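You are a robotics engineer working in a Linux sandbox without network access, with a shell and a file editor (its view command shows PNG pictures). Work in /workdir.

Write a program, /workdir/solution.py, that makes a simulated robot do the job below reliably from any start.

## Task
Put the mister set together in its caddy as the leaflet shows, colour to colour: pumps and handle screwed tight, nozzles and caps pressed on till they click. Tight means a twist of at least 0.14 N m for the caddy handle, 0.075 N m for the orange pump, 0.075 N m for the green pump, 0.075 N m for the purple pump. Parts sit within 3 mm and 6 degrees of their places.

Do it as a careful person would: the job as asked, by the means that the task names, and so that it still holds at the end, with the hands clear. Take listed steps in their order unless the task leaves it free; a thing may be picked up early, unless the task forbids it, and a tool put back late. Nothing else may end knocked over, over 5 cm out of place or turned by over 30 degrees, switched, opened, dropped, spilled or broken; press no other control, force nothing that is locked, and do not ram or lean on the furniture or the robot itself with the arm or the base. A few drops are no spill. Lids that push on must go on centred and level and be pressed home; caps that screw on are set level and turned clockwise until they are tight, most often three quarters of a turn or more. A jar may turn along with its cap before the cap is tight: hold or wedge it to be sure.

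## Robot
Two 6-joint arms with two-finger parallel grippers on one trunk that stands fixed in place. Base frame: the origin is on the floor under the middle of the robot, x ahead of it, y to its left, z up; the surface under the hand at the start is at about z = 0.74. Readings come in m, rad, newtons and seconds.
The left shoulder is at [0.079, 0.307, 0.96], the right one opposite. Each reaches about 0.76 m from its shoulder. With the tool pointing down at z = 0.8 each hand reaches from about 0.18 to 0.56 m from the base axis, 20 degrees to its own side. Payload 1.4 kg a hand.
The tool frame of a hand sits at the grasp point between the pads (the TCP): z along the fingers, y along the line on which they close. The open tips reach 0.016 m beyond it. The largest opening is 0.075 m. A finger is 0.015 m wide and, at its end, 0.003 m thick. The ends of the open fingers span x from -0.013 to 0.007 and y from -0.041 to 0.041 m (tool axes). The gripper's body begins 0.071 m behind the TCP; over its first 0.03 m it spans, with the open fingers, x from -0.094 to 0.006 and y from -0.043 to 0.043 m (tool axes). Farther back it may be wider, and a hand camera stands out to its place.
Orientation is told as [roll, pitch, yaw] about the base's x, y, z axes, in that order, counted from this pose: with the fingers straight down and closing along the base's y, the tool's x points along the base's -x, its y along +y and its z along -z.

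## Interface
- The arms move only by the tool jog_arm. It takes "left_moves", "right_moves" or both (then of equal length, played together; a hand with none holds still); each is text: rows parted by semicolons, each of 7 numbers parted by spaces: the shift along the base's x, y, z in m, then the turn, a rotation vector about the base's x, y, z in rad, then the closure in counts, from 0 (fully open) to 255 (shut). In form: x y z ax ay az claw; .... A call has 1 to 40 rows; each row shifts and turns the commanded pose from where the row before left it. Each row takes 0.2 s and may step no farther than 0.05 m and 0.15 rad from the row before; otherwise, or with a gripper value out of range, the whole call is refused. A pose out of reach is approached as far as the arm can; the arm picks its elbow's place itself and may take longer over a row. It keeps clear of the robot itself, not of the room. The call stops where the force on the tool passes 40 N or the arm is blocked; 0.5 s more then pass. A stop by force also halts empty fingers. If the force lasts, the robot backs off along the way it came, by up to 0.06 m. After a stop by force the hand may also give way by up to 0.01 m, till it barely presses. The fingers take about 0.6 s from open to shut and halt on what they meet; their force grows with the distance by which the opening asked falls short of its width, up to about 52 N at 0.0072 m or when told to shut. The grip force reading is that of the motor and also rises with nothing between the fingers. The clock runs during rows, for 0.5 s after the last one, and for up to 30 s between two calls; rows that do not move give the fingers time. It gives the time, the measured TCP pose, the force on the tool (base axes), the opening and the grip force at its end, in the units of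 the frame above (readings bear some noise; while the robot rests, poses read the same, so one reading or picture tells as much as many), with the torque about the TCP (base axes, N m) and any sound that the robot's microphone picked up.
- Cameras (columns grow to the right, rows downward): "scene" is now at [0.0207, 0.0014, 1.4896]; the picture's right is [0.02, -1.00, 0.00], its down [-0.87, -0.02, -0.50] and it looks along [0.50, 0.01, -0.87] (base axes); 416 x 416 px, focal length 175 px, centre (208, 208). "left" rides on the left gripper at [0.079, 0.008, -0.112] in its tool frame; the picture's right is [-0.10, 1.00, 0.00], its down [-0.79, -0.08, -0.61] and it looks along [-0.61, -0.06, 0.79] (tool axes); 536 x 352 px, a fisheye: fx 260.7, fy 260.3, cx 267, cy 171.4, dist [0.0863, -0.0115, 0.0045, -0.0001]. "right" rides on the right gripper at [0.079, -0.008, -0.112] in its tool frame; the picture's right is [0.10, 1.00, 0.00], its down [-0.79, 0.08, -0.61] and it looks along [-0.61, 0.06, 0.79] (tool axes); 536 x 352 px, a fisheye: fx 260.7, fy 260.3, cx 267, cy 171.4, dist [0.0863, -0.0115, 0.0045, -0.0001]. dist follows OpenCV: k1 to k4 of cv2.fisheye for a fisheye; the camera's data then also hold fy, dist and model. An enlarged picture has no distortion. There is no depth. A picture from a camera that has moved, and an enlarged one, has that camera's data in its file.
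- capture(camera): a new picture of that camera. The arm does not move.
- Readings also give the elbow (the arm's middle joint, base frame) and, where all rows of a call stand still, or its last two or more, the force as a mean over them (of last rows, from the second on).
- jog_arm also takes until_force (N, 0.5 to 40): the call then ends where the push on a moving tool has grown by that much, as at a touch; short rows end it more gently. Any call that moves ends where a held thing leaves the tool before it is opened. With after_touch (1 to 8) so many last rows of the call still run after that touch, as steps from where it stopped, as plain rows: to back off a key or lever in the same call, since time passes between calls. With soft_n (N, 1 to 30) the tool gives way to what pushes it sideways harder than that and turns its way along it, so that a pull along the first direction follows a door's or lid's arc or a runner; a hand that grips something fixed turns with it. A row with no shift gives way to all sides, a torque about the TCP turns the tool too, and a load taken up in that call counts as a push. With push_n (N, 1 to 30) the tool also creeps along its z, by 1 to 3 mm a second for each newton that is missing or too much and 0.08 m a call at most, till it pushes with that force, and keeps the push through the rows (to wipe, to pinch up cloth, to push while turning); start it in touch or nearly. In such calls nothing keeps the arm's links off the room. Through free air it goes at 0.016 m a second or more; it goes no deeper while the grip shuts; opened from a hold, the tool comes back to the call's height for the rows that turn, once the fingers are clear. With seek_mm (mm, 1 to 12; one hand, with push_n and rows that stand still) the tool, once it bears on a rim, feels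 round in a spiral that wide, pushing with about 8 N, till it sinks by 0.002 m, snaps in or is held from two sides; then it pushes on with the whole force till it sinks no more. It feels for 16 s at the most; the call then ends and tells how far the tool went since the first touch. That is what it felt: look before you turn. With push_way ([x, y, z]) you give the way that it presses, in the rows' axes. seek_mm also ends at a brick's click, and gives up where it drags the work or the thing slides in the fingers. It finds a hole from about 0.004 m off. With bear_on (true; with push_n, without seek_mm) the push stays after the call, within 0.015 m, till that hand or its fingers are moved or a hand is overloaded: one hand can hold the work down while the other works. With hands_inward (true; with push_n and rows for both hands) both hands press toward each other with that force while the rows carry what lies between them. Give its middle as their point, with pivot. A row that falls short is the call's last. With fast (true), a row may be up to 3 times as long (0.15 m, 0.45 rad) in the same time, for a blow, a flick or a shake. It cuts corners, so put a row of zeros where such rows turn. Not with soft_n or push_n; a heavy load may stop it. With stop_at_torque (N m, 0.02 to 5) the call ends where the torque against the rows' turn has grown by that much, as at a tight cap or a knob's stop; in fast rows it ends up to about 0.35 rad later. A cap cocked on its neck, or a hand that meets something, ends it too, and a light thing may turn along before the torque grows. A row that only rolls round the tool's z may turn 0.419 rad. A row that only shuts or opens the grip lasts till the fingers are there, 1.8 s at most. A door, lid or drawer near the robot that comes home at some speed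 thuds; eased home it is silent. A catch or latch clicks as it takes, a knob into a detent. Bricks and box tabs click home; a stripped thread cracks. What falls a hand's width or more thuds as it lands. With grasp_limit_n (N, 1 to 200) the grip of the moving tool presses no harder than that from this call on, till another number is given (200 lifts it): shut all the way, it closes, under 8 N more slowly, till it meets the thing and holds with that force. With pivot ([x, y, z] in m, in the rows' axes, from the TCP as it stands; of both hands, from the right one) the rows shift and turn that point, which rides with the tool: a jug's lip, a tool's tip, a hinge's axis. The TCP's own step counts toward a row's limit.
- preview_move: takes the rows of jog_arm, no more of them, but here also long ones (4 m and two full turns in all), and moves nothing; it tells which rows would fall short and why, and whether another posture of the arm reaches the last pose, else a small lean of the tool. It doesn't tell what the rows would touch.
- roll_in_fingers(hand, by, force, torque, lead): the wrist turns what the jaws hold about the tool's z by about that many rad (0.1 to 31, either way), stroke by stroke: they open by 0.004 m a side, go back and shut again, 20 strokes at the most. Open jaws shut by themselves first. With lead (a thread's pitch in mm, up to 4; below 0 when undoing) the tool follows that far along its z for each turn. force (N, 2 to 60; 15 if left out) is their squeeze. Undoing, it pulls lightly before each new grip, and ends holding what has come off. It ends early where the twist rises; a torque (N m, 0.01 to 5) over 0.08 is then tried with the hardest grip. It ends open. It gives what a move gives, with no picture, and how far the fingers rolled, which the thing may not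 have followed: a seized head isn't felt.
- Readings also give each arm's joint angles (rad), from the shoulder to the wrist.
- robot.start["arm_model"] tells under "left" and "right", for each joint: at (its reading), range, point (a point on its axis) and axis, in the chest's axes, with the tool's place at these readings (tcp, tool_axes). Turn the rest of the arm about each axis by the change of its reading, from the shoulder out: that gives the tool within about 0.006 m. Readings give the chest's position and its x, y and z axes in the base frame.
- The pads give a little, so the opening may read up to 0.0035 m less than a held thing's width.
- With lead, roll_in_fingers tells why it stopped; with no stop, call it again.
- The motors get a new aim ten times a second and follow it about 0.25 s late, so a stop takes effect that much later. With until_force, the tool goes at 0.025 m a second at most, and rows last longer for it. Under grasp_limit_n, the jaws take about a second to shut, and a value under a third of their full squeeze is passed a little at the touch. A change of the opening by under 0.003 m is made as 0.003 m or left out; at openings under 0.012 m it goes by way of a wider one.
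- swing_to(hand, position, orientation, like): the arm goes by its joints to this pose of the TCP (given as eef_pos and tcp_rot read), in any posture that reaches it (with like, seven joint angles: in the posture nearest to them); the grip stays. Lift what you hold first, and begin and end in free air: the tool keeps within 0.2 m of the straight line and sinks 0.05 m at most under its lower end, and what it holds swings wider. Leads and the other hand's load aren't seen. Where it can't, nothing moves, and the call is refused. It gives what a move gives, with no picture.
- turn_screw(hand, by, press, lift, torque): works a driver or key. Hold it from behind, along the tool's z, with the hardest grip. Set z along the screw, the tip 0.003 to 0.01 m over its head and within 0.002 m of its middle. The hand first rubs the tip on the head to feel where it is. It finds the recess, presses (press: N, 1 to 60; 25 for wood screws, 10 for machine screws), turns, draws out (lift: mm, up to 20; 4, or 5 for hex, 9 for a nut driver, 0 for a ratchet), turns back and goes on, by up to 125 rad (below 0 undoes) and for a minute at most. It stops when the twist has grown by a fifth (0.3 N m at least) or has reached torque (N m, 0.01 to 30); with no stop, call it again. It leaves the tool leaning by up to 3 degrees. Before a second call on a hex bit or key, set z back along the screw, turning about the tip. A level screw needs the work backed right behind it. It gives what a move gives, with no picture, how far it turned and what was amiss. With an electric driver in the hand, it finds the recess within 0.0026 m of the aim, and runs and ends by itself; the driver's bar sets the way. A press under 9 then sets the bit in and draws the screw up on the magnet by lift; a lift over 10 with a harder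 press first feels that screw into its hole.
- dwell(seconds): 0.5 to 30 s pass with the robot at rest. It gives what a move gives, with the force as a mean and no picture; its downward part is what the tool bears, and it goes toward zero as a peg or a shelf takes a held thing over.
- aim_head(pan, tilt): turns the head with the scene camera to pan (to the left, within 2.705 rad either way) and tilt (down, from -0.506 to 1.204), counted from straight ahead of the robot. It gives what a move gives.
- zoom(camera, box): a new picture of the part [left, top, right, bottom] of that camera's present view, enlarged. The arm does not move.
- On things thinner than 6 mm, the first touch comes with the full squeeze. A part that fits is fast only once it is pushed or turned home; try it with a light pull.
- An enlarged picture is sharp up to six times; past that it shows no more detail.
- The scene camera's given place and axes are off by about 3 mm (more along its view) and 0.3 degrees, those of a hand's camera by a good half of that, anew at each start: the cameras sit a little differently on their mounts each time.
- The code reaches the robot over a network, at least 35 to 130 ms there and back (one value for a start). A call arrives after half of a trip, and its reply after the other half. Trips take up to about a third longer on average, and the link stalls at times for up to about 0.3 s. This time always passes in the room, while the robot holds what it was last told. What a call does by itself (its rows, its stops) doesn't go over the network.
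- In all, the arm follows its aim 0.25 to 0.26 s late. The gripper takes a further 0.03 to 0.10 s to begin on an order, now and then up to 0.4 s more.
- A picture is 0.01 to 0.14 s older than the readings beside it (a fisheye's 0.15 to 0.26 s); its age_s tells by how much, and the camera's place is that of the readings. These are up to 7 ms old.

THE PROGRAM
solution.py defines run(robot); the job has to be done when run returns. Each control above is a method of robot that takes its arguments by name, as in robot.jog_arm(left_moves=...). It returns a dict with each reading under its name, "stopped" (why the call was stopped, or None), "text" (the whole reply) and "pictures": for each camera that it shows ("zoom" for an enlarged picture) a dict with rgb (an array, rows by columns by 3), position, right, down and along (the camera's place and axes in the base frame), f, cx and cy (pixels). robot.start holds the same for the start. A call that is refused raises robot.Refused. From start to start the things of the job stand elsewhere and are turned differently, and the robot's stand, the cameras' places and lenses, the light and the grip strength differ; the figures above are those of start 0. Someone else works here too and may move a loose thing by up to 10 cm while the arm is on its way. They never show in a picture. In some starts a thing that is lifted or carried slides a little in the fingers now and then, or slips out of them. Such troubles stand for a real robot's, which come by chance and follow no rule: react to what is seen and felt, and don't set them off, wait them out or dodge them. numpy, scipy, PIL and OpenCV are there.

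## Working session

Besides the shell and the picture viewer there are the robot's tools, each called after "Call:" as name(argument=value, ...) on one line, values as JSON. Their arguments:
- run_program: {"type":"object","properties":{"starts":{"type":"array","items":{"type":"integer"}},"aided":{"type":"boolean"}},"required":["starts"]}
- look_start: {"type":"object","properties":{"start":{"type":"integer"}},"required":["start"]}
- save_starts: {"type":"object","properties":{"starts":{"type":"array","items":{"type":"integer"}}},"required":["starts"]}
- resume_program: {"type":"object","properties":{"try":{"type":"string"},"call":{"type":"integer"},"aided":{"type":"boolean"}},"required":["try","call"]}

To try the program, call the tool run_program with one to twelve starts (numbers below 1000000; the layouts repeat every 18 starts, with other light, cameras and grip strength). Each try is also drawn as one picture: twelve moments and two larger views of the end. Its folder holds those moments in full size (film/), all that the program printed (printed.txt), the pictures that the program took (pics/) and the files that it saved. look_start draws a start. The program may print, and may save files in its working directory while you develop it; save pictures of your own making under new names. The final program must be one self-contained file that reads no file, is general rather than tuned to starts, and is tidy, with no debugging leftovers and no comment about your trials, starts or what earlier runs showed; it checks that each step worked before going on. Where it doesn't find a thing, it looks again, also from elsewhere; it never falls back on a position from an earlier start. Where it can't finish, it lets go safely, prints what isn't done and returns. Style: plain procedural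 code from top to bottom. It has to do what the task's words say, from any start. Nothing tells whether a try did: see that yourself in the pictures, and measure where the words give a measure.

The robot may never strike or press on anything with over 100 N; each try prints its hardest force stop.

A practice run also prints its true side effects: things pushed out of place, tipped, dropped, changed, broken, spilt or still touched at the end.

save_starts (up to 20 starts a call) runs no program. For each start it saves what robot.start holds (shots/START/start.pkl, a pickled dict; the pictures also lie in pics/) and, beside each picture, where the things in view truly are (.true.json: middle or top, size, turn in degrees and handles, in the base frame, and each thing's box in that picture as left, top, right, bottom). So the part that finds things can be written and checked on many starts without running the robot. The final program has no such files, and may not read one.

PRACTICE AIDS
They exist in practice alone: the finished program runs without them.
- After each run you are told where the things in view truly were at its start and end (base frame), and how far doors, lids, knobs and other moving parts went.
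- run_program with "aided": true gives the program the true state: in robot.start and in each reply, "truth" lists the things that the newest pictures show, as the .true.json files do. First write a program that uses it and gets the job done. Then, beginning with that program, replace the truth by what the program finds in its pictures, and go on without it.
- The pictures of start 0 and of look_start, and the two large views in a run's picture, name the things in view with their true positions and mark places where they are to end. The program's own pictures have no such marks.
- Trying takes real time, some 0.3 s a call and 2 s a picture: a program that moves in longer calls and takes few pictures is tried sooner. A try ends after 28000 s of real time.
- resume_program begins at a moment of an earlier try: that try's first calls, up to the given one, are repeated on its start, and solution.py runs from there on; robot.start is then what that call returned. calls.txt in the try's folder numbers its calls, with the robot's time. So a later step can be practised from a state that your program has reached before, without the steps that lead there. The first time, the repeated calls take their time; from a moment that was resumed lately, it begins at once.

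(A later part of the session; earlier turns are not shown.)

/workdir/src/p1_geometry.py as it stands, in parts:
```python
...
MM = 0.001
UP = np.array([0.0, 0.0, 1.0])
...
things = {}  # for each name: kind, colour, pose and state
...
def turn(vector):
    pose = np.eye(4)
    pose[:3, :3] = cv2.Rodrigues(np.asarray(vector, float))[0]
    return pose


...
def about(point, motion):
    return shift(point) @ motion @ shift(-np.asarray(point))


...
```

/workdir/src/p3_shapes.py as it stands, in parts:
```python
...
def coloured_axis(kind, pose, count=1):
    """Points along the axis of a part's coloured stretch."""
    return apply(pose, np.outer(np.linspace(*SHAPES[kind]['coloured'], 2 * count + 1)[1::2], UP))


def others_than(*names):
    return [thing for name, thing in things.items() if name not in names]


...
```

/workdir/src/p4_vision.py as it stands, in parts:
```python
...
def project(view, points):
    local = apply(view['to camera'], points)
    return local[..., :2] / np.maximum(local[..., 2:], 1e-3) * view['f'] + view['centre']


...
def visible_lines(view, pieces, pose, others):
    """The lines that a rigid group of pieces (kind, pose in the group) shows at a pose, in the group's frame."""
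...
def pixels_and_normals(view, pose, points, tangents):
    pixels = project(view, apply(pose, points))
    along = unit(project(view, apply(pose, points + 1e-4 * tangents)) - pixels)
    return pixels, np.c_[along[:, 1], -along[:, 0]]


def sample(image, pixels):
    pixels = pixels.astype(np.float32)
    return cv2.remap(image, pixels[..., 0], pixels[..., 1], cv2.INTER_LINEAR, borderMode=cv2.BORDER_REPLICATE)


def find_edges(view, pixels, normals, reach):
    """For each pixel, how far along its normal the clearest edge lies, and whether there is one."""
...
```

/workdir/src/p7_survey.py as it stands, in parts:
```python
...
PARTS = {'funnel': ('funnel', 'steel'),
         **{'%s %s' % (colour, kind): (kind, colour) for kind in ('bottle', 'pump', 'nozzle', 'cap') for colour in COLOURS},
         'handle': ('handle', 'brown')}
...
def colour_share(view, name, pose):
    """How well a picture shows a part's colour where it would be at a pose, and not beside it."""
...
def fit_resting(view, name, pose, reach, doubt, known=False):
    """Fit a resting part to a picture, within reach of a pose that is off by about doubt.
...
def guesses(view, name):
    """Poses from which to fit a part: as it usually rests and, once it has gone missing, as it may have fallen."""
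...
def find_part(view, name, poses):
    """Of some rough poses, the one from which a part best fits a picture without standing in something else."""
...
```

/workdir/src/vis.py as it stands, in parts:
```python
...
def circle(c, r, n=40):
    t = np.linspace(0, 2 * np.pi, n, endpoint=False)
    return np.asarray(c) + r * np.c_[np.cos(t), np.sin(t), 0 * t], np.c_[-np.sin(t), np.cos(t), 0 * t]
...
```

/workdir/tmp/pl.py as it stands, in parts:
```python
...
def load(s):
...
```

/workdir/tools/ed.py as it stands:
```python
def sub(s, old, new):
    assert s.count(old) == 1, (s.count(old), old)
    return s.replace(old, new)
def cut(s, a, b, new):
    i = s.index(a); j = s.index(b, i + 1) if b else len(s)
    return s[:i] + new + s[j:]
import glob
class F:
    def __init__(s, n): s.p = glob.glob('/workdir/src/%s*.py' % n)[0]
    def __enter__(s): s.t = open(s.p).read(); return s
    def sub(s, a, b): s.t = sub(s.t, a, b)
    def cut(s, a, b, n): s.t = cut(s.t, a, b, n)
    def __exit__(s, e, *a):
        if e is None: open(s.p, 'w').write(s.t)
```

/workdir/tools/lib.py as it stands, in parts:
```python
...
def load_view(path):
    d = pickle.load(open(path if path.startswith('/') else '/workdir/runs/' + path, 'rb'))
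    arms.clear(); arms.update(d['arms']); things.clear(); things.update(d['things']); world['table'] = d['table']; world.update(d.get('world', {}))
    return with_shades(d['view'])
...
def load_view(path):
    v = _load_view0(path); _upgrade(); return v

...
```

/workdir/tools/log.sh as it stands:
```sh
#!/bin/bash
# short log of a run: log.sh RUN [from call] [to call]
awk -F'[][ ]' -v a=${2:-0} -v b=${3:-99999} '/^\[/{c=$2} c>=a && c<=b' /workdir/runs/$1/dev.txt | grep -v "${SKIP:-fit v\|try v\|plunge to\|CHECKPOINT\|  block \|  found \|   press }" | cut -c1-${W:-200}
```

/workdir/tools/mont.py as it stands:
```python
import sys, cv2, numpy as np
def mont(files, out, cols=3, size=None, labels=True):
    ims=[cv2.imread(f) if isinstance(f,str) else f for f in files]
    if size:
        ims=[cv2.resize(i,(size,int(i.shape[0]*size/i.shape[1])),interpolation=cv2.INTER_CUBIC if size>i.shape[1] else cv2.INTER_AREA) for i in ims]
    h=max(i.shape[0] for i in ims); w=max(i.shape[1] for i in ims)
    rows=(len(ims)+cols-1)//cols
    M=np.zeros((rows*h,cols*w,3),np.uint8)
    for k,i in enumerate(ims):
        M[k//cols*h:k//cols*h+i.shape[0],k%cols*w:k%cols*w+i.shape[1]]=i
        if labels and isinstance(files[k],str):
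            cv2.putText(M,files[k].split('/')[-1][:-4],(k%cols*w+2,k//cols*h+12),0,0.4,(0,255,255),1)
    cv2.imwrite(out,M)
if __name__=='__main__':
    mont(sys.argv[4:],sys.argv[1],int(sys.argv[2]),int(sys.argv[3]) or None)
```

```bash
cd /workdir && cat > tmp/h5.py <<'E'
import sys; sys.path.insert(0,'tools')
from lib import *
from mont import mont
ims=[]
for n,name in ((48,'purple pump'),(50,'purple pump'),(52,'green pump'),(54,'orange pump')):
    v=load_view('052_start176/v/%03d.pkl'%n)
    th=things.pop(name)
    p=th['pose']; rev=about(coloured_axis('pump',p)[0],turn(UP*np.pi))@p
    for q in (p,rev):
        s,pose=fit_resting(v,name,q,8*MM,8*MM)
        cs=colour_share(v,name,pose)
        print(n,name,'%.2f colour %.2f'%(s,cs))
        im=v['rgb'][...,::-1].copy()
        P,T=visible_lines(v,[('pump',np.eye(4))],pose,others_than(name))
        px,nm=pixels_and_normals(v,pose,P,T); f,g=find_edges(v,px,nm,2.5)
        K=3
        c=project(v,coloured_axis('pump',pose))[0].astype(int)
        im=cv2.resize(im,None,fx=K,fy=K,interpolation=cv2.INTER_CUBIC)
        w=sample(v['smooth'],px[None])[0].mean(1)>240
        for u,ff,gg,ww in zip(px,f,g,w): cv2.circle(im,tuple(int(x) for x in (u+.5)*K),2,(0,160,0) if gg and abs(ff)<1.5 else (255,128,0) if ww else (0,0,255),-1)
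        im=cv2.copyMakeBorder(im,200,200,200,200,0); ims.append(im[c[1]*K:c[1]*K+400,c[0]*K:c[0]*K+400])
mont(ims,'tmp/m.png',4)
E
OMP_NUM_THREADS=1 python3 tmp/h5.py
```

```text
48 purple pump 0.77 colour 1.00
48 purple pump 0.83 colour 1.00
50 purple pump 0.78 colour 1.00
50 purple pump 0.77 colour 1.00
52 green pump 0.83 colour 1.00
52 green pump 0.76 colour 1.00
54 orange pump 0.65 colour 0.75
54 orange pump 0.50 colour 0.73
```

View /workdir/tmp/m.png

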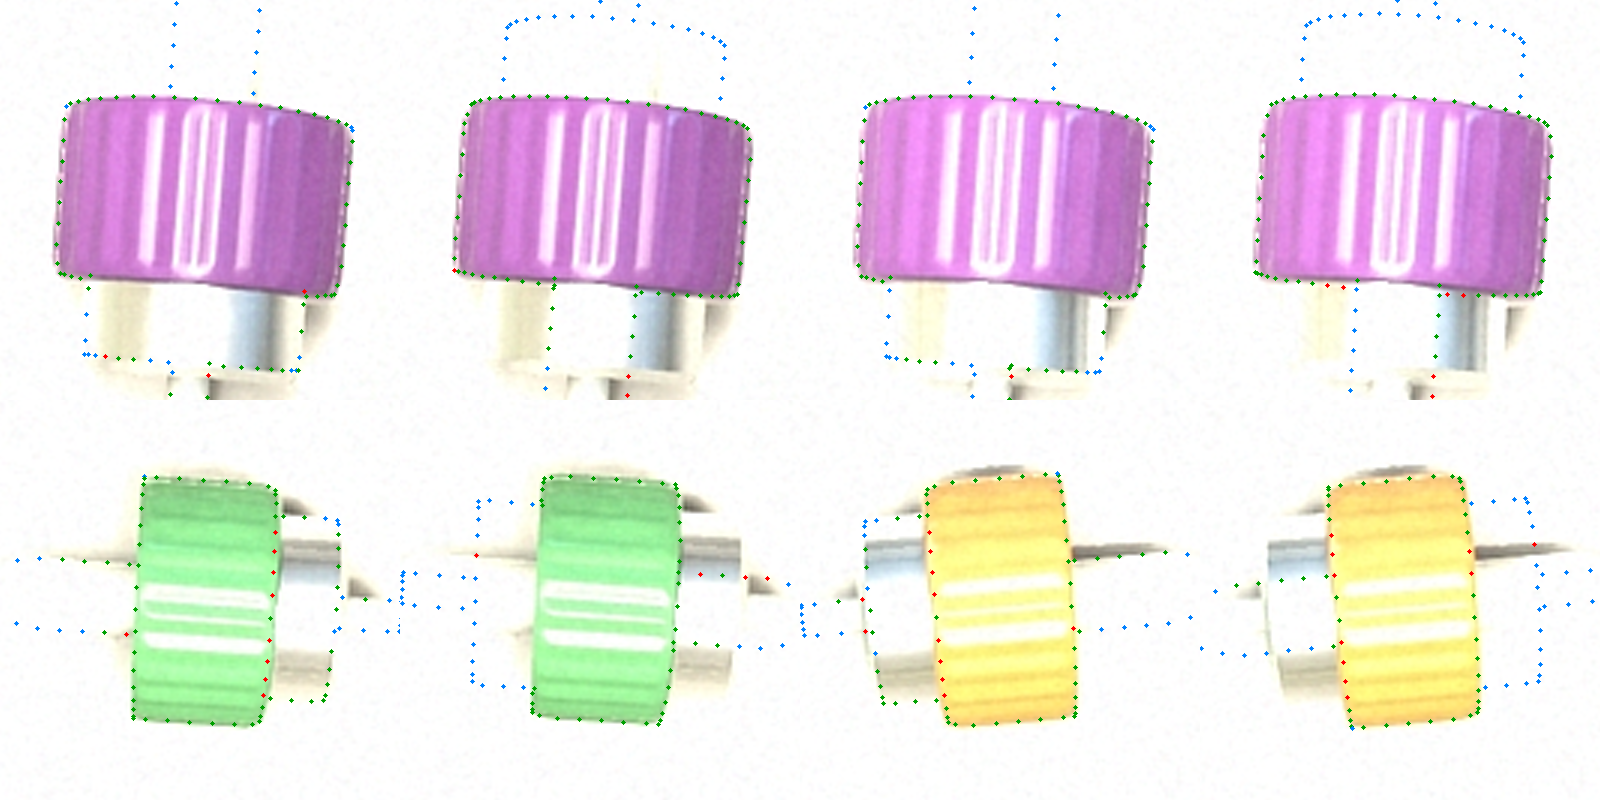

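```bash
cd /workdir && python3 - <<'E'
import sys; sys.path.insert(0,'tools')
from ed import F
with F('p7') as f:
    f.sub("""        view['tints']['orange'] += view['tints']['wood'] * (view['smooth'][..., 0] > 245)  # glare turns orange yellow
""","""        view['tints']['orange'] += view['tints']['yellow'] * (view['smooth'][..., 0] > 245)  # glare turns orange yellow
""")
    f.sub("""         'wood': (0.95, 1.5, 0.2, 1), 'brown'""","""         'wood': (0.95, 1.5, 0.2, 1), 'yellow': (0.95, 1.7, 0.2, 1), 'brown'""")
    f.sub('''def find_part(view, name, poses):
    """Of some rough poses, the one from which a part best fits a picture without standing in something else."""
    kind = PARTS[name][0]
''','''def find_part(view, name, hint):
    """The pose in which a part best fits a picture without standing in something else; a hint is a likely one."""
    kind, poses = PARTS[name][0], ([] if hint is None else [hint]) + guesses(view, name)
''')
    f.sub("""                score *= 0.8  # the caddy's rings have the parts' colours
""","""                score *= 0.8  # the caddy's rings have the parts' colours
            if hint is not None and pose[:3, 2] @ hint[:3, 2] < -0.5:
                score -= 0.1
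""")
    f.sub("find_part(view, name, [pose] + guesses(view, name))","find_part(view, name, pose)")
    f.sub("find_part(view, name, (hints or {}).get(name, []) + guesses(view, name))","find_part(view, name, (hints or {}).get(name))")
    f.sub("{name: [thing['pose']]}","{name: thing['pose']}")
E
grep -n "find_part(\|find_parts(" src/p*.py; SKIP='fit v\|plunge to\|CHECKPOINT\|  block \|   press ' W=230 bash tools/log.sh 052_start177 | grep -v "stroke\|inspect\|reach miss" | tail -60
```

```text
src/p7_survey.py:204:def find_part(view, name, hint):
src/p7_survey.py:240:        score, pose = max((score - 0.05, pose), find_part(view, name, pose), key=lambda found: found[0])
src/p7_survey.py:248:def find_parts(view, names, hints=None):
src/p7_survey.py:255:                    tried[name] = (len(things), *find_part(view, name, (hints or {}).get(name)))
src/p7_survey.py:385:            find_parts(view, sought)
src/p7_survey.py:404:    find_parts(view, missing(), {name: thing['pose']})
src/p7_survey.py:456:    find_parts(view, missing())
[10 8s]    try v1 purple cap 1.00
[10 8s]   found purple cap 1.00 [411.36  61.73 739.9 ] [ 0. -0.  1.]
[10 8s]    try v1 orange nozzle 1.00
[10 8s]   found orange nozzle 1.00 [ 630.13 -174.48  739.97] [-0. -0.  1.]
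[10 8s]    try v1 green nozzle 1.00
[10 8s]   found green nozzle 1.00 [ 309.26 -129.38  739.99] [-0.  0.  1.]
[10 8s]    try v1 purple nozzle 1.00
[10 8s]   found purple nozzle 1.00 [ 326.14 -358.2   739.97] [-0. -0.  1.]
[10 8s]    try v1 orange pump 0.62
[86 154s]    try v20 orange pump 0.60
[95 179s]    try v22 orange pump 0.46
[99 186s]    try v23 orange pump 0.61
[99 186s]   found orange pump 0.61 [511.03 498.26 755.84] [ 0.14 -0.99 -0.01]
[99 186s]   fence purple pump now 7 later 7
[99 186s]   fence orange nozzle now 2 later 2
[99 186s]   fence purple cap now 0 later 0
[99 186s]  plan funnel right lean -40 span 36 roll 0.00 open 56 grasp 1.5 total 3.7
[110 208s]  put: cost 2.1 seat [0. 0. 1.]
[113 213s]   attempt funnel 0 correction 0.0 0.0
[124 229s] DONE funnel (array([ 48., -27.,  10.]), 0, [0.543, -0.009, 0.76], 15.0) cpu 38
[133 236s]  plan purple bottle left lean -40 span 36 roll 0.00 open 56 grasp 1.5 total 3.5
[137 244s]    try v30 purple bottle 0.91
[143 252s]  put: cost 2.1 seat [-0. -0.  1.]
[146 258s]   attempt purple bottle 0 correction 0.0 0.0
[159 279s] DONE purple bottle (array([28., 47., 31.]), 0, [0.543, -0.009, 0.76], 15.0) cpu 40
[159 279s]  plan orange bottle left lean -40 span 36 roll 0.00 open 56 grasp 1.5 total 3.6
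[169 294s]  put: cost 2.1 seat [-0.  0.  1.]
[172 301s]   attempt orange bottle 0 correction 0.0 0.0
[186 324s] DONE orange bottle (array([-28., -49.,  31.]), 0, [0.543, -0.009, 0.76], 15.0) cpu 42
[186 324s]  plan green bottle left lean -30 span 36 roll 0.00 open 56 grasp 1.2 total 2.4
[196 338s]  put: cost 1.2 seat [-0.  0.  1.]
[199 343s]   attempt green bottle 0 correction 0.0 0.0
[211 362s] DONE green bottle (array([-47.,  27.,  31.]), 0, [0.543, -0.009, 0.76], 15.0) cpu 43
[224 377s]    try v46 purple pump 0.96
[224 377s]   found purple pump 0.96 [ 538.48 -114.91  756.05] [ 0.51 -0.86 -0.02]
[224 377s]  plan purple pump right lean -80 span 27 roll 0.00 open 47 grasp 5.0 total 20.6
[234 396s]  put: cost 15.6 [ 385.7  -265.74  755.01] [-0.09 -1.    0.  ]
[244 414s]  plan purple pump right lean -50 span 27 roll 0.00 open 47 grasp 2.2 total 5.4
[254 427s]  put: cost 3.2 seat [-0.  0.  1.]
[258 437s]   attempt purple pump 0 correction 0.0 0.0
[361 638s] DONE purple pump (array([29., 48., 50.]), 0, [0.543, -0.009, 0.76], 15.0) cpu 57
[361 638s] TROUBLE neither hand can get the orange pump to its place ['attempt', 'put_in', 'put_in', 'pick', 'grasp', 'hover_at', 'plan_pick']
[377 657s]    try v67 green pump 0.83
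[377 657s]   found green pump 0.83 [ 370.05 -151.38  753.34] [-0.89 -0.46  0.03]
[377 657s]  plan green pump right lean 70 span 27 roll 0.00 open 47 grasp 0.3 total 15.0
[387 674s]  put: cost 15.5 [358.64 145.02 755.01] [-0.49 -0.87  0.  ]
[397 694s]  plan green pump left lean -50 span 27 roll 0.00 open 47 grasp 1.5 total 4.6
[408 718s]  put: cost 3.1 seat [-0. -0.  1.]
[412 728s]   attempt green pump 0 correction 0.0 0.0
[510 919s] DONE green pump (array([-47.,  27.,  50.]), 0, [0.544, -0.009, 0.76], 15.0) cpu 76
[510 919s] TROUBLE neither hand can get the orange pump to its place ['attempt', 'put_in', 'put_in', 'pick', 'grasp', 'hover_at', 'plan_pick']
[522 929s]  plan handle left lean -10 span 28 roll 0.00 open 48 grasp 0.1 total 10.2
[526 938s]    try v88 handle 0.92
[532 946s]  put: cost 10.2 [361.02 310.75 741.56] [0. 0. 1.]
[542 961s] TROUBLE neither hand can get the orange pump to its place ['attempt', 'put_in', 'put_in', 'pick', 'grasp', 'hover_at', 'plan_pick']
[554 969s] TROUBLE neither hand can get the orange pump to its place ['attempt', 'put_in', 'put_in', 'pick', 'grasp', 'hover_at', 'plan_pick']
[562 969s] TROUBLE neither hand can get the orange pump to its place ['attempt', 'put_in', 'put_in', 'pick', 'grasp', 'hover_at', 'plan_pick']
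[570 969s] TROUBLE neither hand can get the orange pump to its place ['attempt', 'put_in', 'put_in', 'pick', 'grasp', 'hover_at', 'plan_pick']
[578 969s] TROUBLE neither hand can get the orange pump to its place ['attempt', 'put_in', 'put_in', 'pick', 'grasp', 'hover_at', 'plan_pick']
[586 969s] END cpu 92
```

```bash
cd /workdir && cat src/p9_assembly.py
```

```text
# ---------------------------------------------------------------- setting a part on its seat

# For each kind: the height of its place over its seat's foot; how far above that place it begins its way down, passes
# over its seat, meets the seat's mouth and comes to rest by itself; and the step by which it feels for the mouth.
FITS = {kind: dict(zip(('place', 'rise', 'clear', 'mouth', 'rest', 'step'), np.array(heights) * MM)) for kind, heights in {
    'funnel': (9, 50, 17, 16.8, 0, 1.2), 'bottle': (9, 50, 17.6, 17.5, 0, 1.2), 'pump': (17.5, 95, 65.2, 10.2, 6, 3.0),
    'nozzle': (79.2, 40, 7.7, 7.55, 7.5, 0.9), 'cap': (71, 52, 22, 8.3, 8, 1.0), 'handle': (28.4, 42, 12.6, 12.3, 4, 1.6)}.items()}
# Steps ahead of the camera, the way in which a picture tells least, and across.
SEARCH = ((0, 0), (-1, 0), (1, 0), (0, 0), (-2, 0), (2, 0), (-0.5, -0.6), (0.5, 0.6), (-0.5, 0.6), (0.5, -0.6), (-3, 0), (3, 0))
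PUSH_GRIPS = {'nozzle': 45, 'cap': 35}


def seat_of(name):
    kind, colour = PARTS[name]
    return {'pump': '%s bottle' % colour, 'nozzle': '%s pump' % colour, 'cap': '%s pump' % colour}.get(kind, 'caddy')


def place_of(name):
    kind, colour = PARTS[name]
    across = {'bottle': SOCKETS.get(colour), 'funnel': FUNNEL_HOLE}.get(kind, (0, 0))
    return things[seat_of(name)]['pose'] @ shift([*across, FITS[kind]['place']])


def stack_under(name):
    """The parts that are set in the socket where this one belongs, from the bottle up."""
    below = itertools.takewhile(lambda other: other != name, PARTS)
    return [other for other in below if PARTS[other][1] == PARTS[name][1] and other in things and things[other]['state'] == 'set']


def moved_to(pose, place):
    """A round part's pose, brought to a place with as little turning as it needs."""
    pose = swing(pose[:3, 2], place[:3, 2]) @ pose
    return shift(place[:3, 3] - pose[:3, 3]) @ pose


def refit_caddy(view, reach):
    """Fit the caddy to a picture, starting from where it would stand level on the table. Tells how well it shows."""
    before = things['caddy']['pose']
    before = standing_at([*before[:2, 3], heading(before[:, 0])], world['table'])
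    pose, share, _ = fit(view, [('caddy', np.eye(4))], before, before @ shift(UP * CADDY_TOP),
                         [reach, reach, 1 * MM, 0.002, 0.002, 5 * reach], reach, others_than('caddy'))
    if share > 0.6:
        set_caddy(pose)
    return share


def glance_at_caddy(hand):
    refit_caddy(look(hand, apply(things['caddy']['pose'], UP * CADDY_TOP), 0.11), 6 * MM)


def refit_seat(view, name, reach):
    """Fit what a part goes on to a picture: the caddy, or the stack in its socket. Tells how well it shows."""
    if seat_of(name) == 'caddy':
        return refit_caddy(view, reach)
    stack = stack_under(name)
    pieces = [(things[part]['kind'], inverse(things[stack[0]]['pose']) @ things[part]['pose']) for part in stack]
    socket = place_of(stack[0])
    pose, share, _ = fit(view, pieces, socket, socket, [1.5 * MM, 1.5 * MM, 1 * MM, 0.008, 0.008, 0], reach, others_than(*stack))
    if share > 0.5:
        for part, (_, inner) in zip(stack, pieces):
            things[part]['pose'] = pose @ inner
    return share


def look_at_seat(hand, name):
    """A picture of a part together with its seat."""
    ends = np.array([middle_of(things[name]), place_of(name)[:3, 3] - UP * 15 * MM])
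    return look(hand, ends.mean(0), length(ends[1] - ends[0]) / 2 + (70 if seat_of(name) == 'caddy' else 30) * MM)


def check_both(hand, name, reach):
    """Measure the held part and its seat in one picture."""
    view = look_at_seat(hand, name)
    check_load(hand, view)
    if refit_seat(view, name, reach) < 0.5 and in_picture(view, project(view, place_of(name)[:3, 3]), 40):
        raise Trouble('the seat of the %s is not where it was' % name)


def lip_of(name):
    """The point of a part, in its own frame, that meets the seat's mouth."""
    return UP * (56 * MM if things[name]['kind'] == 'pump' else 0)


def enter(hand, name, spin):
    """Bring a held part down on its seat. Plunges that end in the air show by how much the aim must be trimmed."""
    arm, kind, lip = arms[hand], things[name]['kind'], lip_of(name)
    heights = FITS[kind]
    lead = lead_down(hand, shift(UP * heights['mouth']) @ spin @ inverse(arm['hold']))
    trim = np.zeros(3)

    def go_to(height, drop):
        goal = shift(offset) @ moved_to(spin, place_of(name)) @ shift(UP * height)
        plunge(hand, shift(trim) @ goal @ inverse(arm['hold']), max(drop, height_over_place(name) - height), lead)
        miss = apply(things[name]['pose'], lip) - apply(goal, lip)
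        say('   plunge to %.1f' % (height * 1000), 'miss', miss * 1000, 'trim', trim * 1000)
        if max(length(miss), length(trim)) > 14 * MM:
            raise Trouble('the %s is held up on its way down' % name)
        return miss

    ahead, correction = level(heading(spin[:3, 3] - camera_now(hand)[:3, 3])), np.zeros(3)
    for attempt, (out, across) in enumerate(SEARCH[:1] * (kind in PUSH_GRIPS) + SEARCH):
        wanted = (out * ahead + across * np.cross(UP, ahead)) * heights['step']
        offset = wanted + correction
        say('  attempt', name, attempt, 'correction %.1f %.1f' % (correction @ ahead * 1000, np.cross(ahead, correction)[2] * 1000))
        if attempt == 0:
            trim = trim - go_to(heights['clear'] + 13 * MM, 18 * MM)
        trim = trim - go_to(heights['clear'] + 6 * MM, 18 * MM) * (0.8 if attempt == 0 else 0.3)
        check_both(hand, name, 4 * MM)
        if kind == 'pump' and any(go_to(heights['clear'] - depth, 18 * MM)[2] > 4 * MM for depth in (8 * MM, 24 * MM)):
            continue
        for count in range(5):
            miss = go_to(heights['mouth'] + 4.5 * MM, 18 * MM)
            trim = trim - 0.5 * miss
            if length(miss[:2]) < (0.45 + 0.1 * count) * MM and abs(miss[2]) < 2 * MM:
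                break
        if kind in PUSH_GRIPS:
            miss = go_to(heights['mouth'] - 1.5 * MM, 24 * MM)
            squeeze(hand, PUSH_GRIPS[kind])
            sink(hand, 0, arm['hold'][:3, 3], 2)
            arm['touch'] = tool_now(hand)
            aside = press_on(hand, name)
            if aside is None:
                return
            correction = correction - 0.7 * (aside - wanted - miss * [1, 1, 0])
            if length(correction) > 6 * MM:
                correction = -correction / 3  # a part that sinks behind its seat looks like one that is short of it
        else:
            go_to(heights['mouth'] - (3 if kind == 'pump' else 6.5) * MM, 27 * MM)
            arm['swing'] = LOOSE_SWING
            if kind == 'handle':
                check_both(hand, name, 4 * MM)
            if kind == 'pump' or over_seat(name, 6 * MM) < heights['mouth'] - 3.5 * MM:
                sink(hand, max(height_over_place(name) - heights['rest'], 0), apply(arm['hold'], lip), 3)
                return
        arm['swing'] = LOOSE_SWING
    raise Trouble('the %s does not go in' % name)


def height_over_place(name):
    return apply(inverse(place_of(name)), things[name]['pose'][:3, 3])[2]


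def inspect(hand, name, heights):
    """Look at a part that has been left on its seat at one of some heights. Gives its height over its place."""
    thing = things[name]
    thing['pose'] = place_of(name) @ shift(UP * heights[0])
    view = look_at_seat(hand, name)
    refit_seat(view, name, 4 * MM)
    starts = [place_of(name) @ shift(UP * height) for height in heights]
    others = others_than(name, *stack_under(name)[1:])
    pose, share, _ = max((fit(view, [(thing['kind'], np.eye(4))], start, start, [0.5 * MM, 0.5 * MM, 2 * MM, 0.02, 0.02, 0],
                              3 * MM, others) for start in starts), key=lambda result: result[1])
    off = apply(inverse(place_of(name)), pose[:3, 3])
    say('  inspect', name, 'off', off * 1000, 'tilt %.1f' % np.degrees(angle_between(pose[:3, 2], UP)), 'share %.2f' % share)
    if share < 0.5:
        forget(name)
        raise Trouble('the %s is not on its seat' % name)
    thing['pose'] = pose
    return off[2]


def seen_on_seat(hand, name):
    """Where a held part is from its place, by a picture alone, which holds also while a load bends the arm.

    The picture gives a sight line. Gives its point nearest to the seat's axis, where the part is if it is centred,
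    and how far the part is aside if it rests on its seat's mouth.
    """
    view = look_at_seat(hand, name)
    check_load(hand, view)
    seat, place = stack_under(name), place_of(name)
    pieces = [(things[part]['kind'], inverse(place) @ things[part]['pose']) for part in seat]
    pose, share, _ = fit(view, pieces, place, place, [5 * MM] * 3 + [0.03] * 3, 11 * MM, others_than(*seat), 0)
    if share < 0.5:
        raise Trouble('the seat of the %s does not show' % name)
    eye, foot = apply(place @ inverse(pose), [view['eye'], things[name]['pose'][:3, 3]]) - place[:3, 3]
    ray = unit(foot - eye)
    over = foot - ray * (foot[:2] @ ray[:2]) / (ray[:2] @ ray[:2])
    beyond = np.clip((FITS[things[name]['kind']]['mouth'] - over[2]) * ray[2] / (ray[2] ** 2 + 0.03), -4 * MM, 4 * MM)
    say('   seen height %.1f beyond %.1f across %.1f dep %.0f' % (over[2] * 1000, beyond * 1000, np.cross(unit(ray * [1, 1, 0]), over)[2] * 1000, -np.degrees(np.arcsin(ray[2]))))
    return over, (over + beyond * ray) * [1, 1, 0]


def press_home(hand, name, touch):
    """Press a held part down harder and harder till it snaps. Tells whether it has been pressed in full.

    Given the height at which the part touched, stop early unless it gives way from there along the seat's axis.
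    """
    arm = arms[hand]
    aim, load, caught = arm['aim'], bearing(hand, arm['q'], arm['hold'][:3, 3], 1.0), True
    for force in range(3, 28, 3):
        try:
            send(hand, np.linspace(arm['aim'], aim + force * load, 4)[1:])
        except Stopped:
            break
        say('   press', force, world['reading'][hand + '_ft_force'], 'height %.1f' % (height_over_place(name) * 1000))
        if force == 9 and touch is not None and not arm['snapped']:
            over = seen_on_seat(hand, name)[0]
            caught = over[2] < touch - 0.7 * MM and length(over[:2]) < (0.7 if things[name]['kind'] == 'nozzle' else 2) * MM
        if arm['snapped'] or not caught:
            break
    send(hand, np.linspace(arm['aim'], aim, force // 4 + 2)[1:])
    things[name]['presses'] = things[name].get('presses', 0) + caught
    return caught or arm['snapped']


def comes_free(hand, name):
    """Lift a held part a little and tell whether its seat stays behind; if that comes along, put both back."""
    arm = arms[hand]
    height = min(seen_on_seat(hand, name)[0][2], FITS[things[name]['kind']]['mouth'] + 2 * MM)
    glide(hand, shift(UP * 12 * MM) @ arm['touch'], 0.3, learn=False)
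    if seen_on_seat(hand, name)[0][2] > height + 3 * MM:
        arm['touch'] = None
        return True
    glide(hand, arm['touch'], 0.3, learn=False)
    return False


def press_on(hand, name):
    """Press home a held part that touches its seat. If it is not centred, lift it off and give how far it was aside.

    A nozzle that is pressed hard off centre jams on the stem, so it has to be seen to give way first, or to hold on.
    """
    kind = things[name]['kind']
    for tugs in range(3):
        over, aside = seen_on_seat(hand, name)
        sure = tugs == 2 or kind == 'cap' and over[2] < FITS[kind]['mouth'] - 3 * MM
        if (tugs or kind == 'cap' or length(aside) < 2.5 * MM) and press_home(hand, name, None if sure else over[2]):
            return None
        if comes_free(hand, name):
            break
    return aside


def count_as_set(name):
    things[name].update(state='set', pose=place_of(name))


def leave_on_seat(hand, name):
    """Let go of a part on its seat, and see how it sits."""
    thing = things[name]
    kind, heights = thing['kind'], FITS[thing['kind']]
    highest = {'pump': 14 * MM, 'handle': 7.5 * MM}.get(kind, 4.5 * MM)
    if kind in PUSH_GRIPS and not arms[hand]['snapped']:
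        highest = 1.8 * MM if thing.get('presses', 0) > 1 else -np.inf
    let_go(hand, 'started')
    back_off(hand)
    height = inspect(hand, name, [heights['rest'] * (kind in THREADS), heights['mouth']])
    thing.update({'out of sight': True, 'seen closely': True})
    if height > highest or angle_between(thing['pose'][:3, 2], UP) > 0.09:
        thing['state'] = 'started' if kind in (*PUSH_GRIPS, 'pump') else 'loose'
        raise Trouble('the %s has not gone home' % name)
    if kind not in THREADS:
        count_as_set(name)


def set_on_seat(hand, name, spin):
    """Bring a held part to its seat and leave it there, pushed home unless it is to be screwed."""
    hover = shift(UP * FITS[things[name]['kind']]['rise']) @ spin @ inverse(arms[hand]['hold'])
    travel(hand, motor_angles(hand, hover)[0], pace=0.7)
    rest(hand)
    if seat_of(name) != 'caddy':
        glance_at_caddy(hand)
    check_both(hand, name, 8 * MM)
    enter(hand, name, spin)
    leave_on_seat(hand, name)


def press_again(name):
    """Take hold of a part that has not gone home and press it home, or else lift it off."""
    hand = grasp(name)
    squeeze(hand, PUSH_GRIPS[things[name]['kind']])
    if press_on(hand, name) is None:
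        leave_on_seat(hand, name)
    else:
        lift(hand, 30 * MM)


# ---------------------------------------------------------------- screwing

# For each kind: the thread's pitch.
THREADS = {'pump': 3 * MM, 'handle': 1 * MM}
STROKE_STEP = np.radians(6)


def plan_strokes(name):
    """The hand, and its poses about the foot of a part, for the longest easy stroke clockwise."""
    kind, foot = things[name]['kind'], shift(place_of(name)[:3, 3] + UP * FITS[things[name]['kind']]['rest'] / 2)
    best = (-np.inf, None, None)
    for hand, lean in itertools.product(HANDS, np.radians(np.arange(-20, 61, 10))):
        yaws = azimuth_from(hand, foot[:3, 3]) + np.arange(np.pi, -np.pi, -STROKE_STEP)
        tools = np.array([turn(UP * yaw) for yaw in yaws]) @ inverse(hold_for(kind, lean))
        cost = strain_of(hand, foot @ tools, GRIPS[kind][1] + 12 * MM, around(name), 12 * MM)
        q = motor_angles(hand, foot @ tools)[0]
        cost[1:][np.abs(np.diff(q, axis=0)).max(1) > 0.4] = np.inf
        for count in range(4, 19):
            windows = np.lib.stride_tricks.sliding_window_view(cost, count + 1)
            scores = 5 * np.log(count) - (windows.max(1) + windows.mean(1)) / 2
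            if scores.max() > best[0]:
                best = (scores.max(), hand, tools[np.argmax(scores):][:count + 1])
                note = (np.degrees(lean), count * 6, windows[np.argmax(scores)].max())  # dev
    if best[1] is None:
        raise Cramped('neither hand has room to turn the %s' % name, foot[:3, 3])
    say(' strokes', name, best[1], 'lean %.0f sweep %d cost %.1f' % note)
    return best[1:]


def stroke_once(hand, name, tools, grip, push, **stop):
    """Grip a part, turn it while bearing down, let go and turn back. Gives the angle turned, and whether the twist stopped it."""
    arm, kind = arms[hand], things[name]['kind']
    tools = shift(things[name]['pose'][:3, 3]) @ tools
    axis = things[name]['pose'][:3, 3] + UP * GRIPS[kind][0]
    point = apply(inverse(tools[0]), axis)
    path = motor_angles(hand, tools)[0]
    follow(hand, [path[0]], 0.3, learn=False)
    if not squeeze(hand, grip, GRIPS[kind][1]):
        raise Trouble('the fingers have missed the %s' % name)
    pressed = np.array([q + bearing(hand, q, point, push) for q in path])
    pressed += np.clip(np.gradient(pressed, axis=0) / 0.003, -1, 1) * arm['band'] - arm['bias']
    send(hand, np.linspace(arm['aim'], pressed[0], push // 5 + 2)[1:])
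    before = tool_now(hand)
    try:
        reading = send(hand, pressed[1:], **stop)
    except Stopped as stopped:
        reading = stopped.args[1]
        if not stop or 'orque' not in str(reading['stopped']):
            raise
    turned = -rotation_vector(tool_now(hand) @ inverse(before))[2]
    say('   stroke grip %d push %d: turned %.0f twist %.3f' % (grip, push, np.degrees(turned), twist_of(reading, hand, axis)), reading['stopped'],
        'at', (apply(tool_now(hand), point) - axis) * 1000, 'F', reading[hand + '_ft_force'])
    end = np.argmin(length(path - arm['q']))
    send(hand, np.linspace(arm['aim'], arm['q'] - arm['bias'], push // 5 + 2)[1:])
    open_to(hand, GRIPS[kind][1] + 12 * MM)
    follow(hand, path[end::-1], 0.8, learn=False)
    return turned, bool(reading['stopped'])


def screw_pump(hand, name, tools):
    """Run a pump down on its bottle, then tighten it while bearing down so hard that the bottle holds in its socket."""
    height, turned, tightened, sunk = inspect(hand, name, [height_over_place(name)]), things[name].get('turned', 0.0), 0.0, 0.0
    while tightened < np.radians(240) or sunk > 0.7 * MM:
        if turned > np.radians(2600):
            raise Trouble('the %s does not run down its thread' % name)
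        down = height < 2.5 * MM
        push = 24 if down else min(6 + 6 * int(turned / np.radians(400)), 24)
        angle = 0.0
        while angle < np.radians(130):
            angle += max(stroke_once(hand, name, tools, 45 if push > 10 else 25, push)[0], STROKE_STEP)
        turned = things[name]['turned'] = turned + angle
        tightened += angle * (down and turned > np.radians(750))
        sunk = height - inspect(hand, name, [max(height - angle / (2 * np.pi) * THREADS['pump'], 0), height])
        height -= sunk
    if height > 2.8 * MM:
        raise Trouble('the %s is not down on its bottle' % name)


def screw_handle(hand, name, tools):
    """Turn the handle till two strokes in a row end early against a firm twist."""
    thing = things[name]
    turned, checked, firm, limit = thing.get('turned', 0.0), -np.inf, 0, 0.17
    while firm < 2:
        if turned > np.radians(3000) or limit > 0.45:
            raise Trouble('the handle does not come tight')
        height = max(FITS['handle']['rest'] - turned / (2 * np.pi) * THREADS['handle'], 0)
        if turned > checked + np.radians(240):
            checked = turned
            inspect(hand, name, [height])
        thing['pose'] = place_of(name) @ shift(UP * height)
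        angle, stopped = stroke_once(hand, name, tools, 26 if turned < np.radians(1900) else 40, 8,
                                     stop_at_torque=limit + 0.05 * firm)
        turned = thing['turned'] = turned + max(angle, STROKE_STEP)
        firm = firm + 1 if stopped and turned > np.radians(1000) else 0
        limit += 0.04 * (stopped and not firm)
    if inspect(hand, name, [0.0]) > 2.5 * MM:
        raise Trouble('the handle is not down on the caddy')


def screw(name):
    hand, tools = plan_strokes(name)
    kind = things[name]['kind']
    start = shift(things[name]['pose'][:3, 3]) @ tools[0]
    take_turn(hand)
    open_to(hand, GRIPS[kind][1] + 16 * MM)
    travel(hand, motor_angles(hand, shift(unit(UP - start[:3, 2]) * 40 * MM) @ start)[0])
    rest(hand)
    glance_at_caddy(hand)
    inspect(hand, name, [height_over_place(name)])
    glide(hand, shift(things[name]['pose'][:3, 3]) @ tools[0], 0.3)
    (screw_pump if kind == 'pump' else screw_handle)(hand, name, tools)
    count_as_set(name)
    back_off(hand)
    glance_at_caddy(hand)


# ---------------------------------------------------------------- the job

def is_set(name):
    return name in things and things[name]['state'] == 'set'


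def cost_of_taking(name):
    return min([option['cost'] for option in grasps_of(name, False) or grasps_of(name, True)], default=HOPELESS)


def fenced_in(name):
    """Whether a part would be much harder to take than now, once its turn has come and the caddy has filled."""
    now, cost = dict(things), cost_of_taking(name)
    for other, (kind, colour) in PARTS.items():
        if other != name and STEPS.index(kind) <= STEPS.index(PARTS[name][0]):
            things[other] = dict(new_thing(kind, place_of(other), colour), state='set')
    later = cost_of_taking(name)
    things.clear()
    things.update(now)
    say('  fence', name, 'now %.0f later %.0f' % (cost, later))
    return later > max(AWKWARD, cost + REGRASP_COST)


def clear_the_way():
    """Move aside those parts near the caddy that it would fence in."""
    for name, (kind, _) in PARTS.items():
        if (kind in STEPS[2:] and name in things and things[name]['state'] == 'loose' and not things[name].get('moved')
                and distance_to(things['caddy'], middle_of(things[name])) < 0.12 and fenced_in(name)):
            move_aside(name)


def make_room(name, point):
    """Move aside the loose part that is nearest to a point where a hand finds no room for another part."""
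    near = [(float(distance_to(thing, point)), other) for other, thing in things.items()
            if other in PARTS and other != name and thing['state'] == 'loose' and not thing.get('moved')]
    if near and min(near)[0] < 0.2:
        move_aside(min(near)[1])


def put_in(name):
    """Take a part from wherever it is to its place, putting it down on the way where one grasp will not do."""
    if holder() and arms[holder()]['load'] != name:
        move_aside(arms[holder()]['load'])
    if name not in things:
        survey([name], 6)
    if name not in things:
        world['fallen'].add(name)
        raise Trouble('the %s is not to be seen' % name)
    if things[name]['state'] == 'loose':
        things[name]['aside'] = False
    if things[name]['state'] == 'started' and things[name]['kind'] in PUSH_GRIPS:
        press_again(name)
    for _ in range(4):
        if things[name]['state'] in ('loose', 'held'):
            hand = holder() or pick(name)
            pose, on_seat = plan_put(hand, name)
            (set_on_seat if on_seat else put_down)(hand, name, pose)
    if things[name]['state'] == 'started':
        screw(name)
    if not is_set(name):
        raise Trouble('the %s does not get to its place' % name)


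def over_seat(name, leeway):
    """How high a part is over its place, if it is within some leeway of the line up from there."""
    foot = apply(inverse(place_of(name)), things[name]['pose'][:3, 3]) if seat_of(name) in things else np.ones(3)
    return foot[2] if length(foot[:2]) < leeway and foot[2] > -20 * MM else np.inf


def free_hand(hand):
    """Bring a hand out of where it got into trouble. It keeps what it holds, unless that may be caught on its seat."""
    arm, name = arms[hand], arms[hand]['load']
    if name and not still_held(hand):
        let_go(hand, 'loose')
        forget(name)
    elif name and arm['touch'] is not None:
        glide(hand, arm['touch'], 0.3, learn=False)
        let_go(hand, 'started')
        things[name]['pose'] = place_of(name) @ shift(UP * FITS[things[name]['kind']]['mouth'] / 2)
    elif name:
        lift(hand, max(40 * MM, FITS[things[name]['kind']]['rise'] - over_seat(name, 30 * MM)))
        if not refit_load(hand, look_at(hand, name, 10 * MM)):
            things[name]['aside'] = True
    if not arm['load'] and tool_now(hand)[2, 3] < world['table'] + 0.2:
        open_to(hand, min(arm['width'] + 8 * MM, FULL_OPENING))
        back_off(hand)


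def recover():
    """After a trouble: shun the poses that led to it, get the hands clear and look at the table again."""
    for hand in HANDS:
        arms[hand]['barred'].append(arms[hand]['goal'])
        free_hand(hand)
    survey([], 0)


def attempt(step, *arguments):
    """Run a step. Gives the trouble that it ran into, if any."""
    try:
        step(*arguments)
    except (Trouble, world['robot'].Refused, LookupError, TypeError, ValueError, cv2.error) as trouble:
        print('Trouble:', trouble.args[0] if isinstance(trouble, Trouble) else repr(trouble))
        say('TROUBLE' if isinstance(trouble, Trouble) else 'TROUBLE CRASH ' + _tb.format_exc(), trouble.args[0], _tb.format_exc().count(', in ') and [line.split(', in ')[-1] for line in _tb.format_exc().split('\n') if ', in ' in line])
        return trouble
    return None


def went_well(step, *arguments):
    """Run a step, and recover if it runs into trouble."""
    world['trouble'] = attempt(step, *arguments)
    for _ in range(3 if world['trouble'] else 0):
        if not attempt(recover):
            break
    return not world['trouble']


def assemble():
    """Put in the parts step by step, those for the far sockets first, turning to another when one gives trouble."""
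    tries, step = dict.fromkeys(PARTS, 0), STEPS[0]
    for _ in range(3):
        if went_well(clear_the_way):
            break
    while not all(map(is_set, PARTS)):
        kind = next(PARTS[name][0] for name in PARTS if not is_set(name))
        if kind != step:
            step = kind
            went_well(survey, [], 0)
        held = holder() and arms[holder()]['load']
        name = min((name for name in PARTS if PARTS[name][0] == kind and not is_set(name)),
                   key=lambda name: (name != held, tries[name], -length(place_of(name)[:2, 3])))
        if tries[name] == 7:
            return
        tries[name] += 1
        if not went_well(put_in, name) and isinstance(world['trouble'], Cramped) and tries[name] > 1:
            went_well(make_room, name, world['trouble'].args[1])


def run(robot):
    start_up(robot)
    if any(not attempt(get_ready) for _ in range(4)):
        assemble()
    for _ in range(2):
        if holder():
            went_well(move_aside, arms[holder()]['load'])
    for hand in HANDS:
        if arms[hand]['load']:
            attempt(let_go, hand, 'loose')
        attempt(park, hand)
    undone = [name for name in PARTS if not is_set(name)]
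    print('Not done: ' + ', '.join(undone) if undone else 'The mister set is together.')
```

```bash
cd /workdir && python3 tools/mont.py tmp/m.png 2 800 runs/052_start177/v/{020,021,022,023}.jpg; python3 -c "
import pickle
d=pickle.load(open('runs/052_start177/cp_end.pkl','rb'))
print({k:v['centre'] for k,v in d['truth'].items()})"
```

```text
{'bamboo caddy': [0.544, -0.009, 0.76], 'orange bottle': [0.516, -0.058, 0.791], 'green bottle': [0.497, 0.018, 0.791], 'purple bottle': [0.572, 0.039, 0.791], 'refill funnel': [0.591, -0.037, 0.77], 'caddy handle': [0.356, 0.309, 0.812], 'orange nozzle': [0.638, -0.179, 0.747], 'orange cap': [0.289, -0.071, 0.754], 'green pump': [0.497, 0.018, 0.81], 'green nozzle': [0.312, -0.132, 0.747], 'green cap': [0.339, -0.051, 0.754], 'purple pump': [0.572, 0.039, 0.81], 'purple nozzle': [0.329, -0.364, 0.747], 'purple cap': [0.415, 0.061, 0.754], 'pump holder': [0.483, -0.285, 0.775], 'pink mailer right front ear': [0.319, 0.685, 0.741], 'pink mailer right inner wall': [0.405, 0.606, 0.741], 'orange pump': [0.527, -0.36, 0.753], 'mister leaflet': [0.791, 0.013, 0.873], 'hand cream box': [0.515, 0.475, 0.748], 'soap box': [0.415, 0.485, 0.748]}
```

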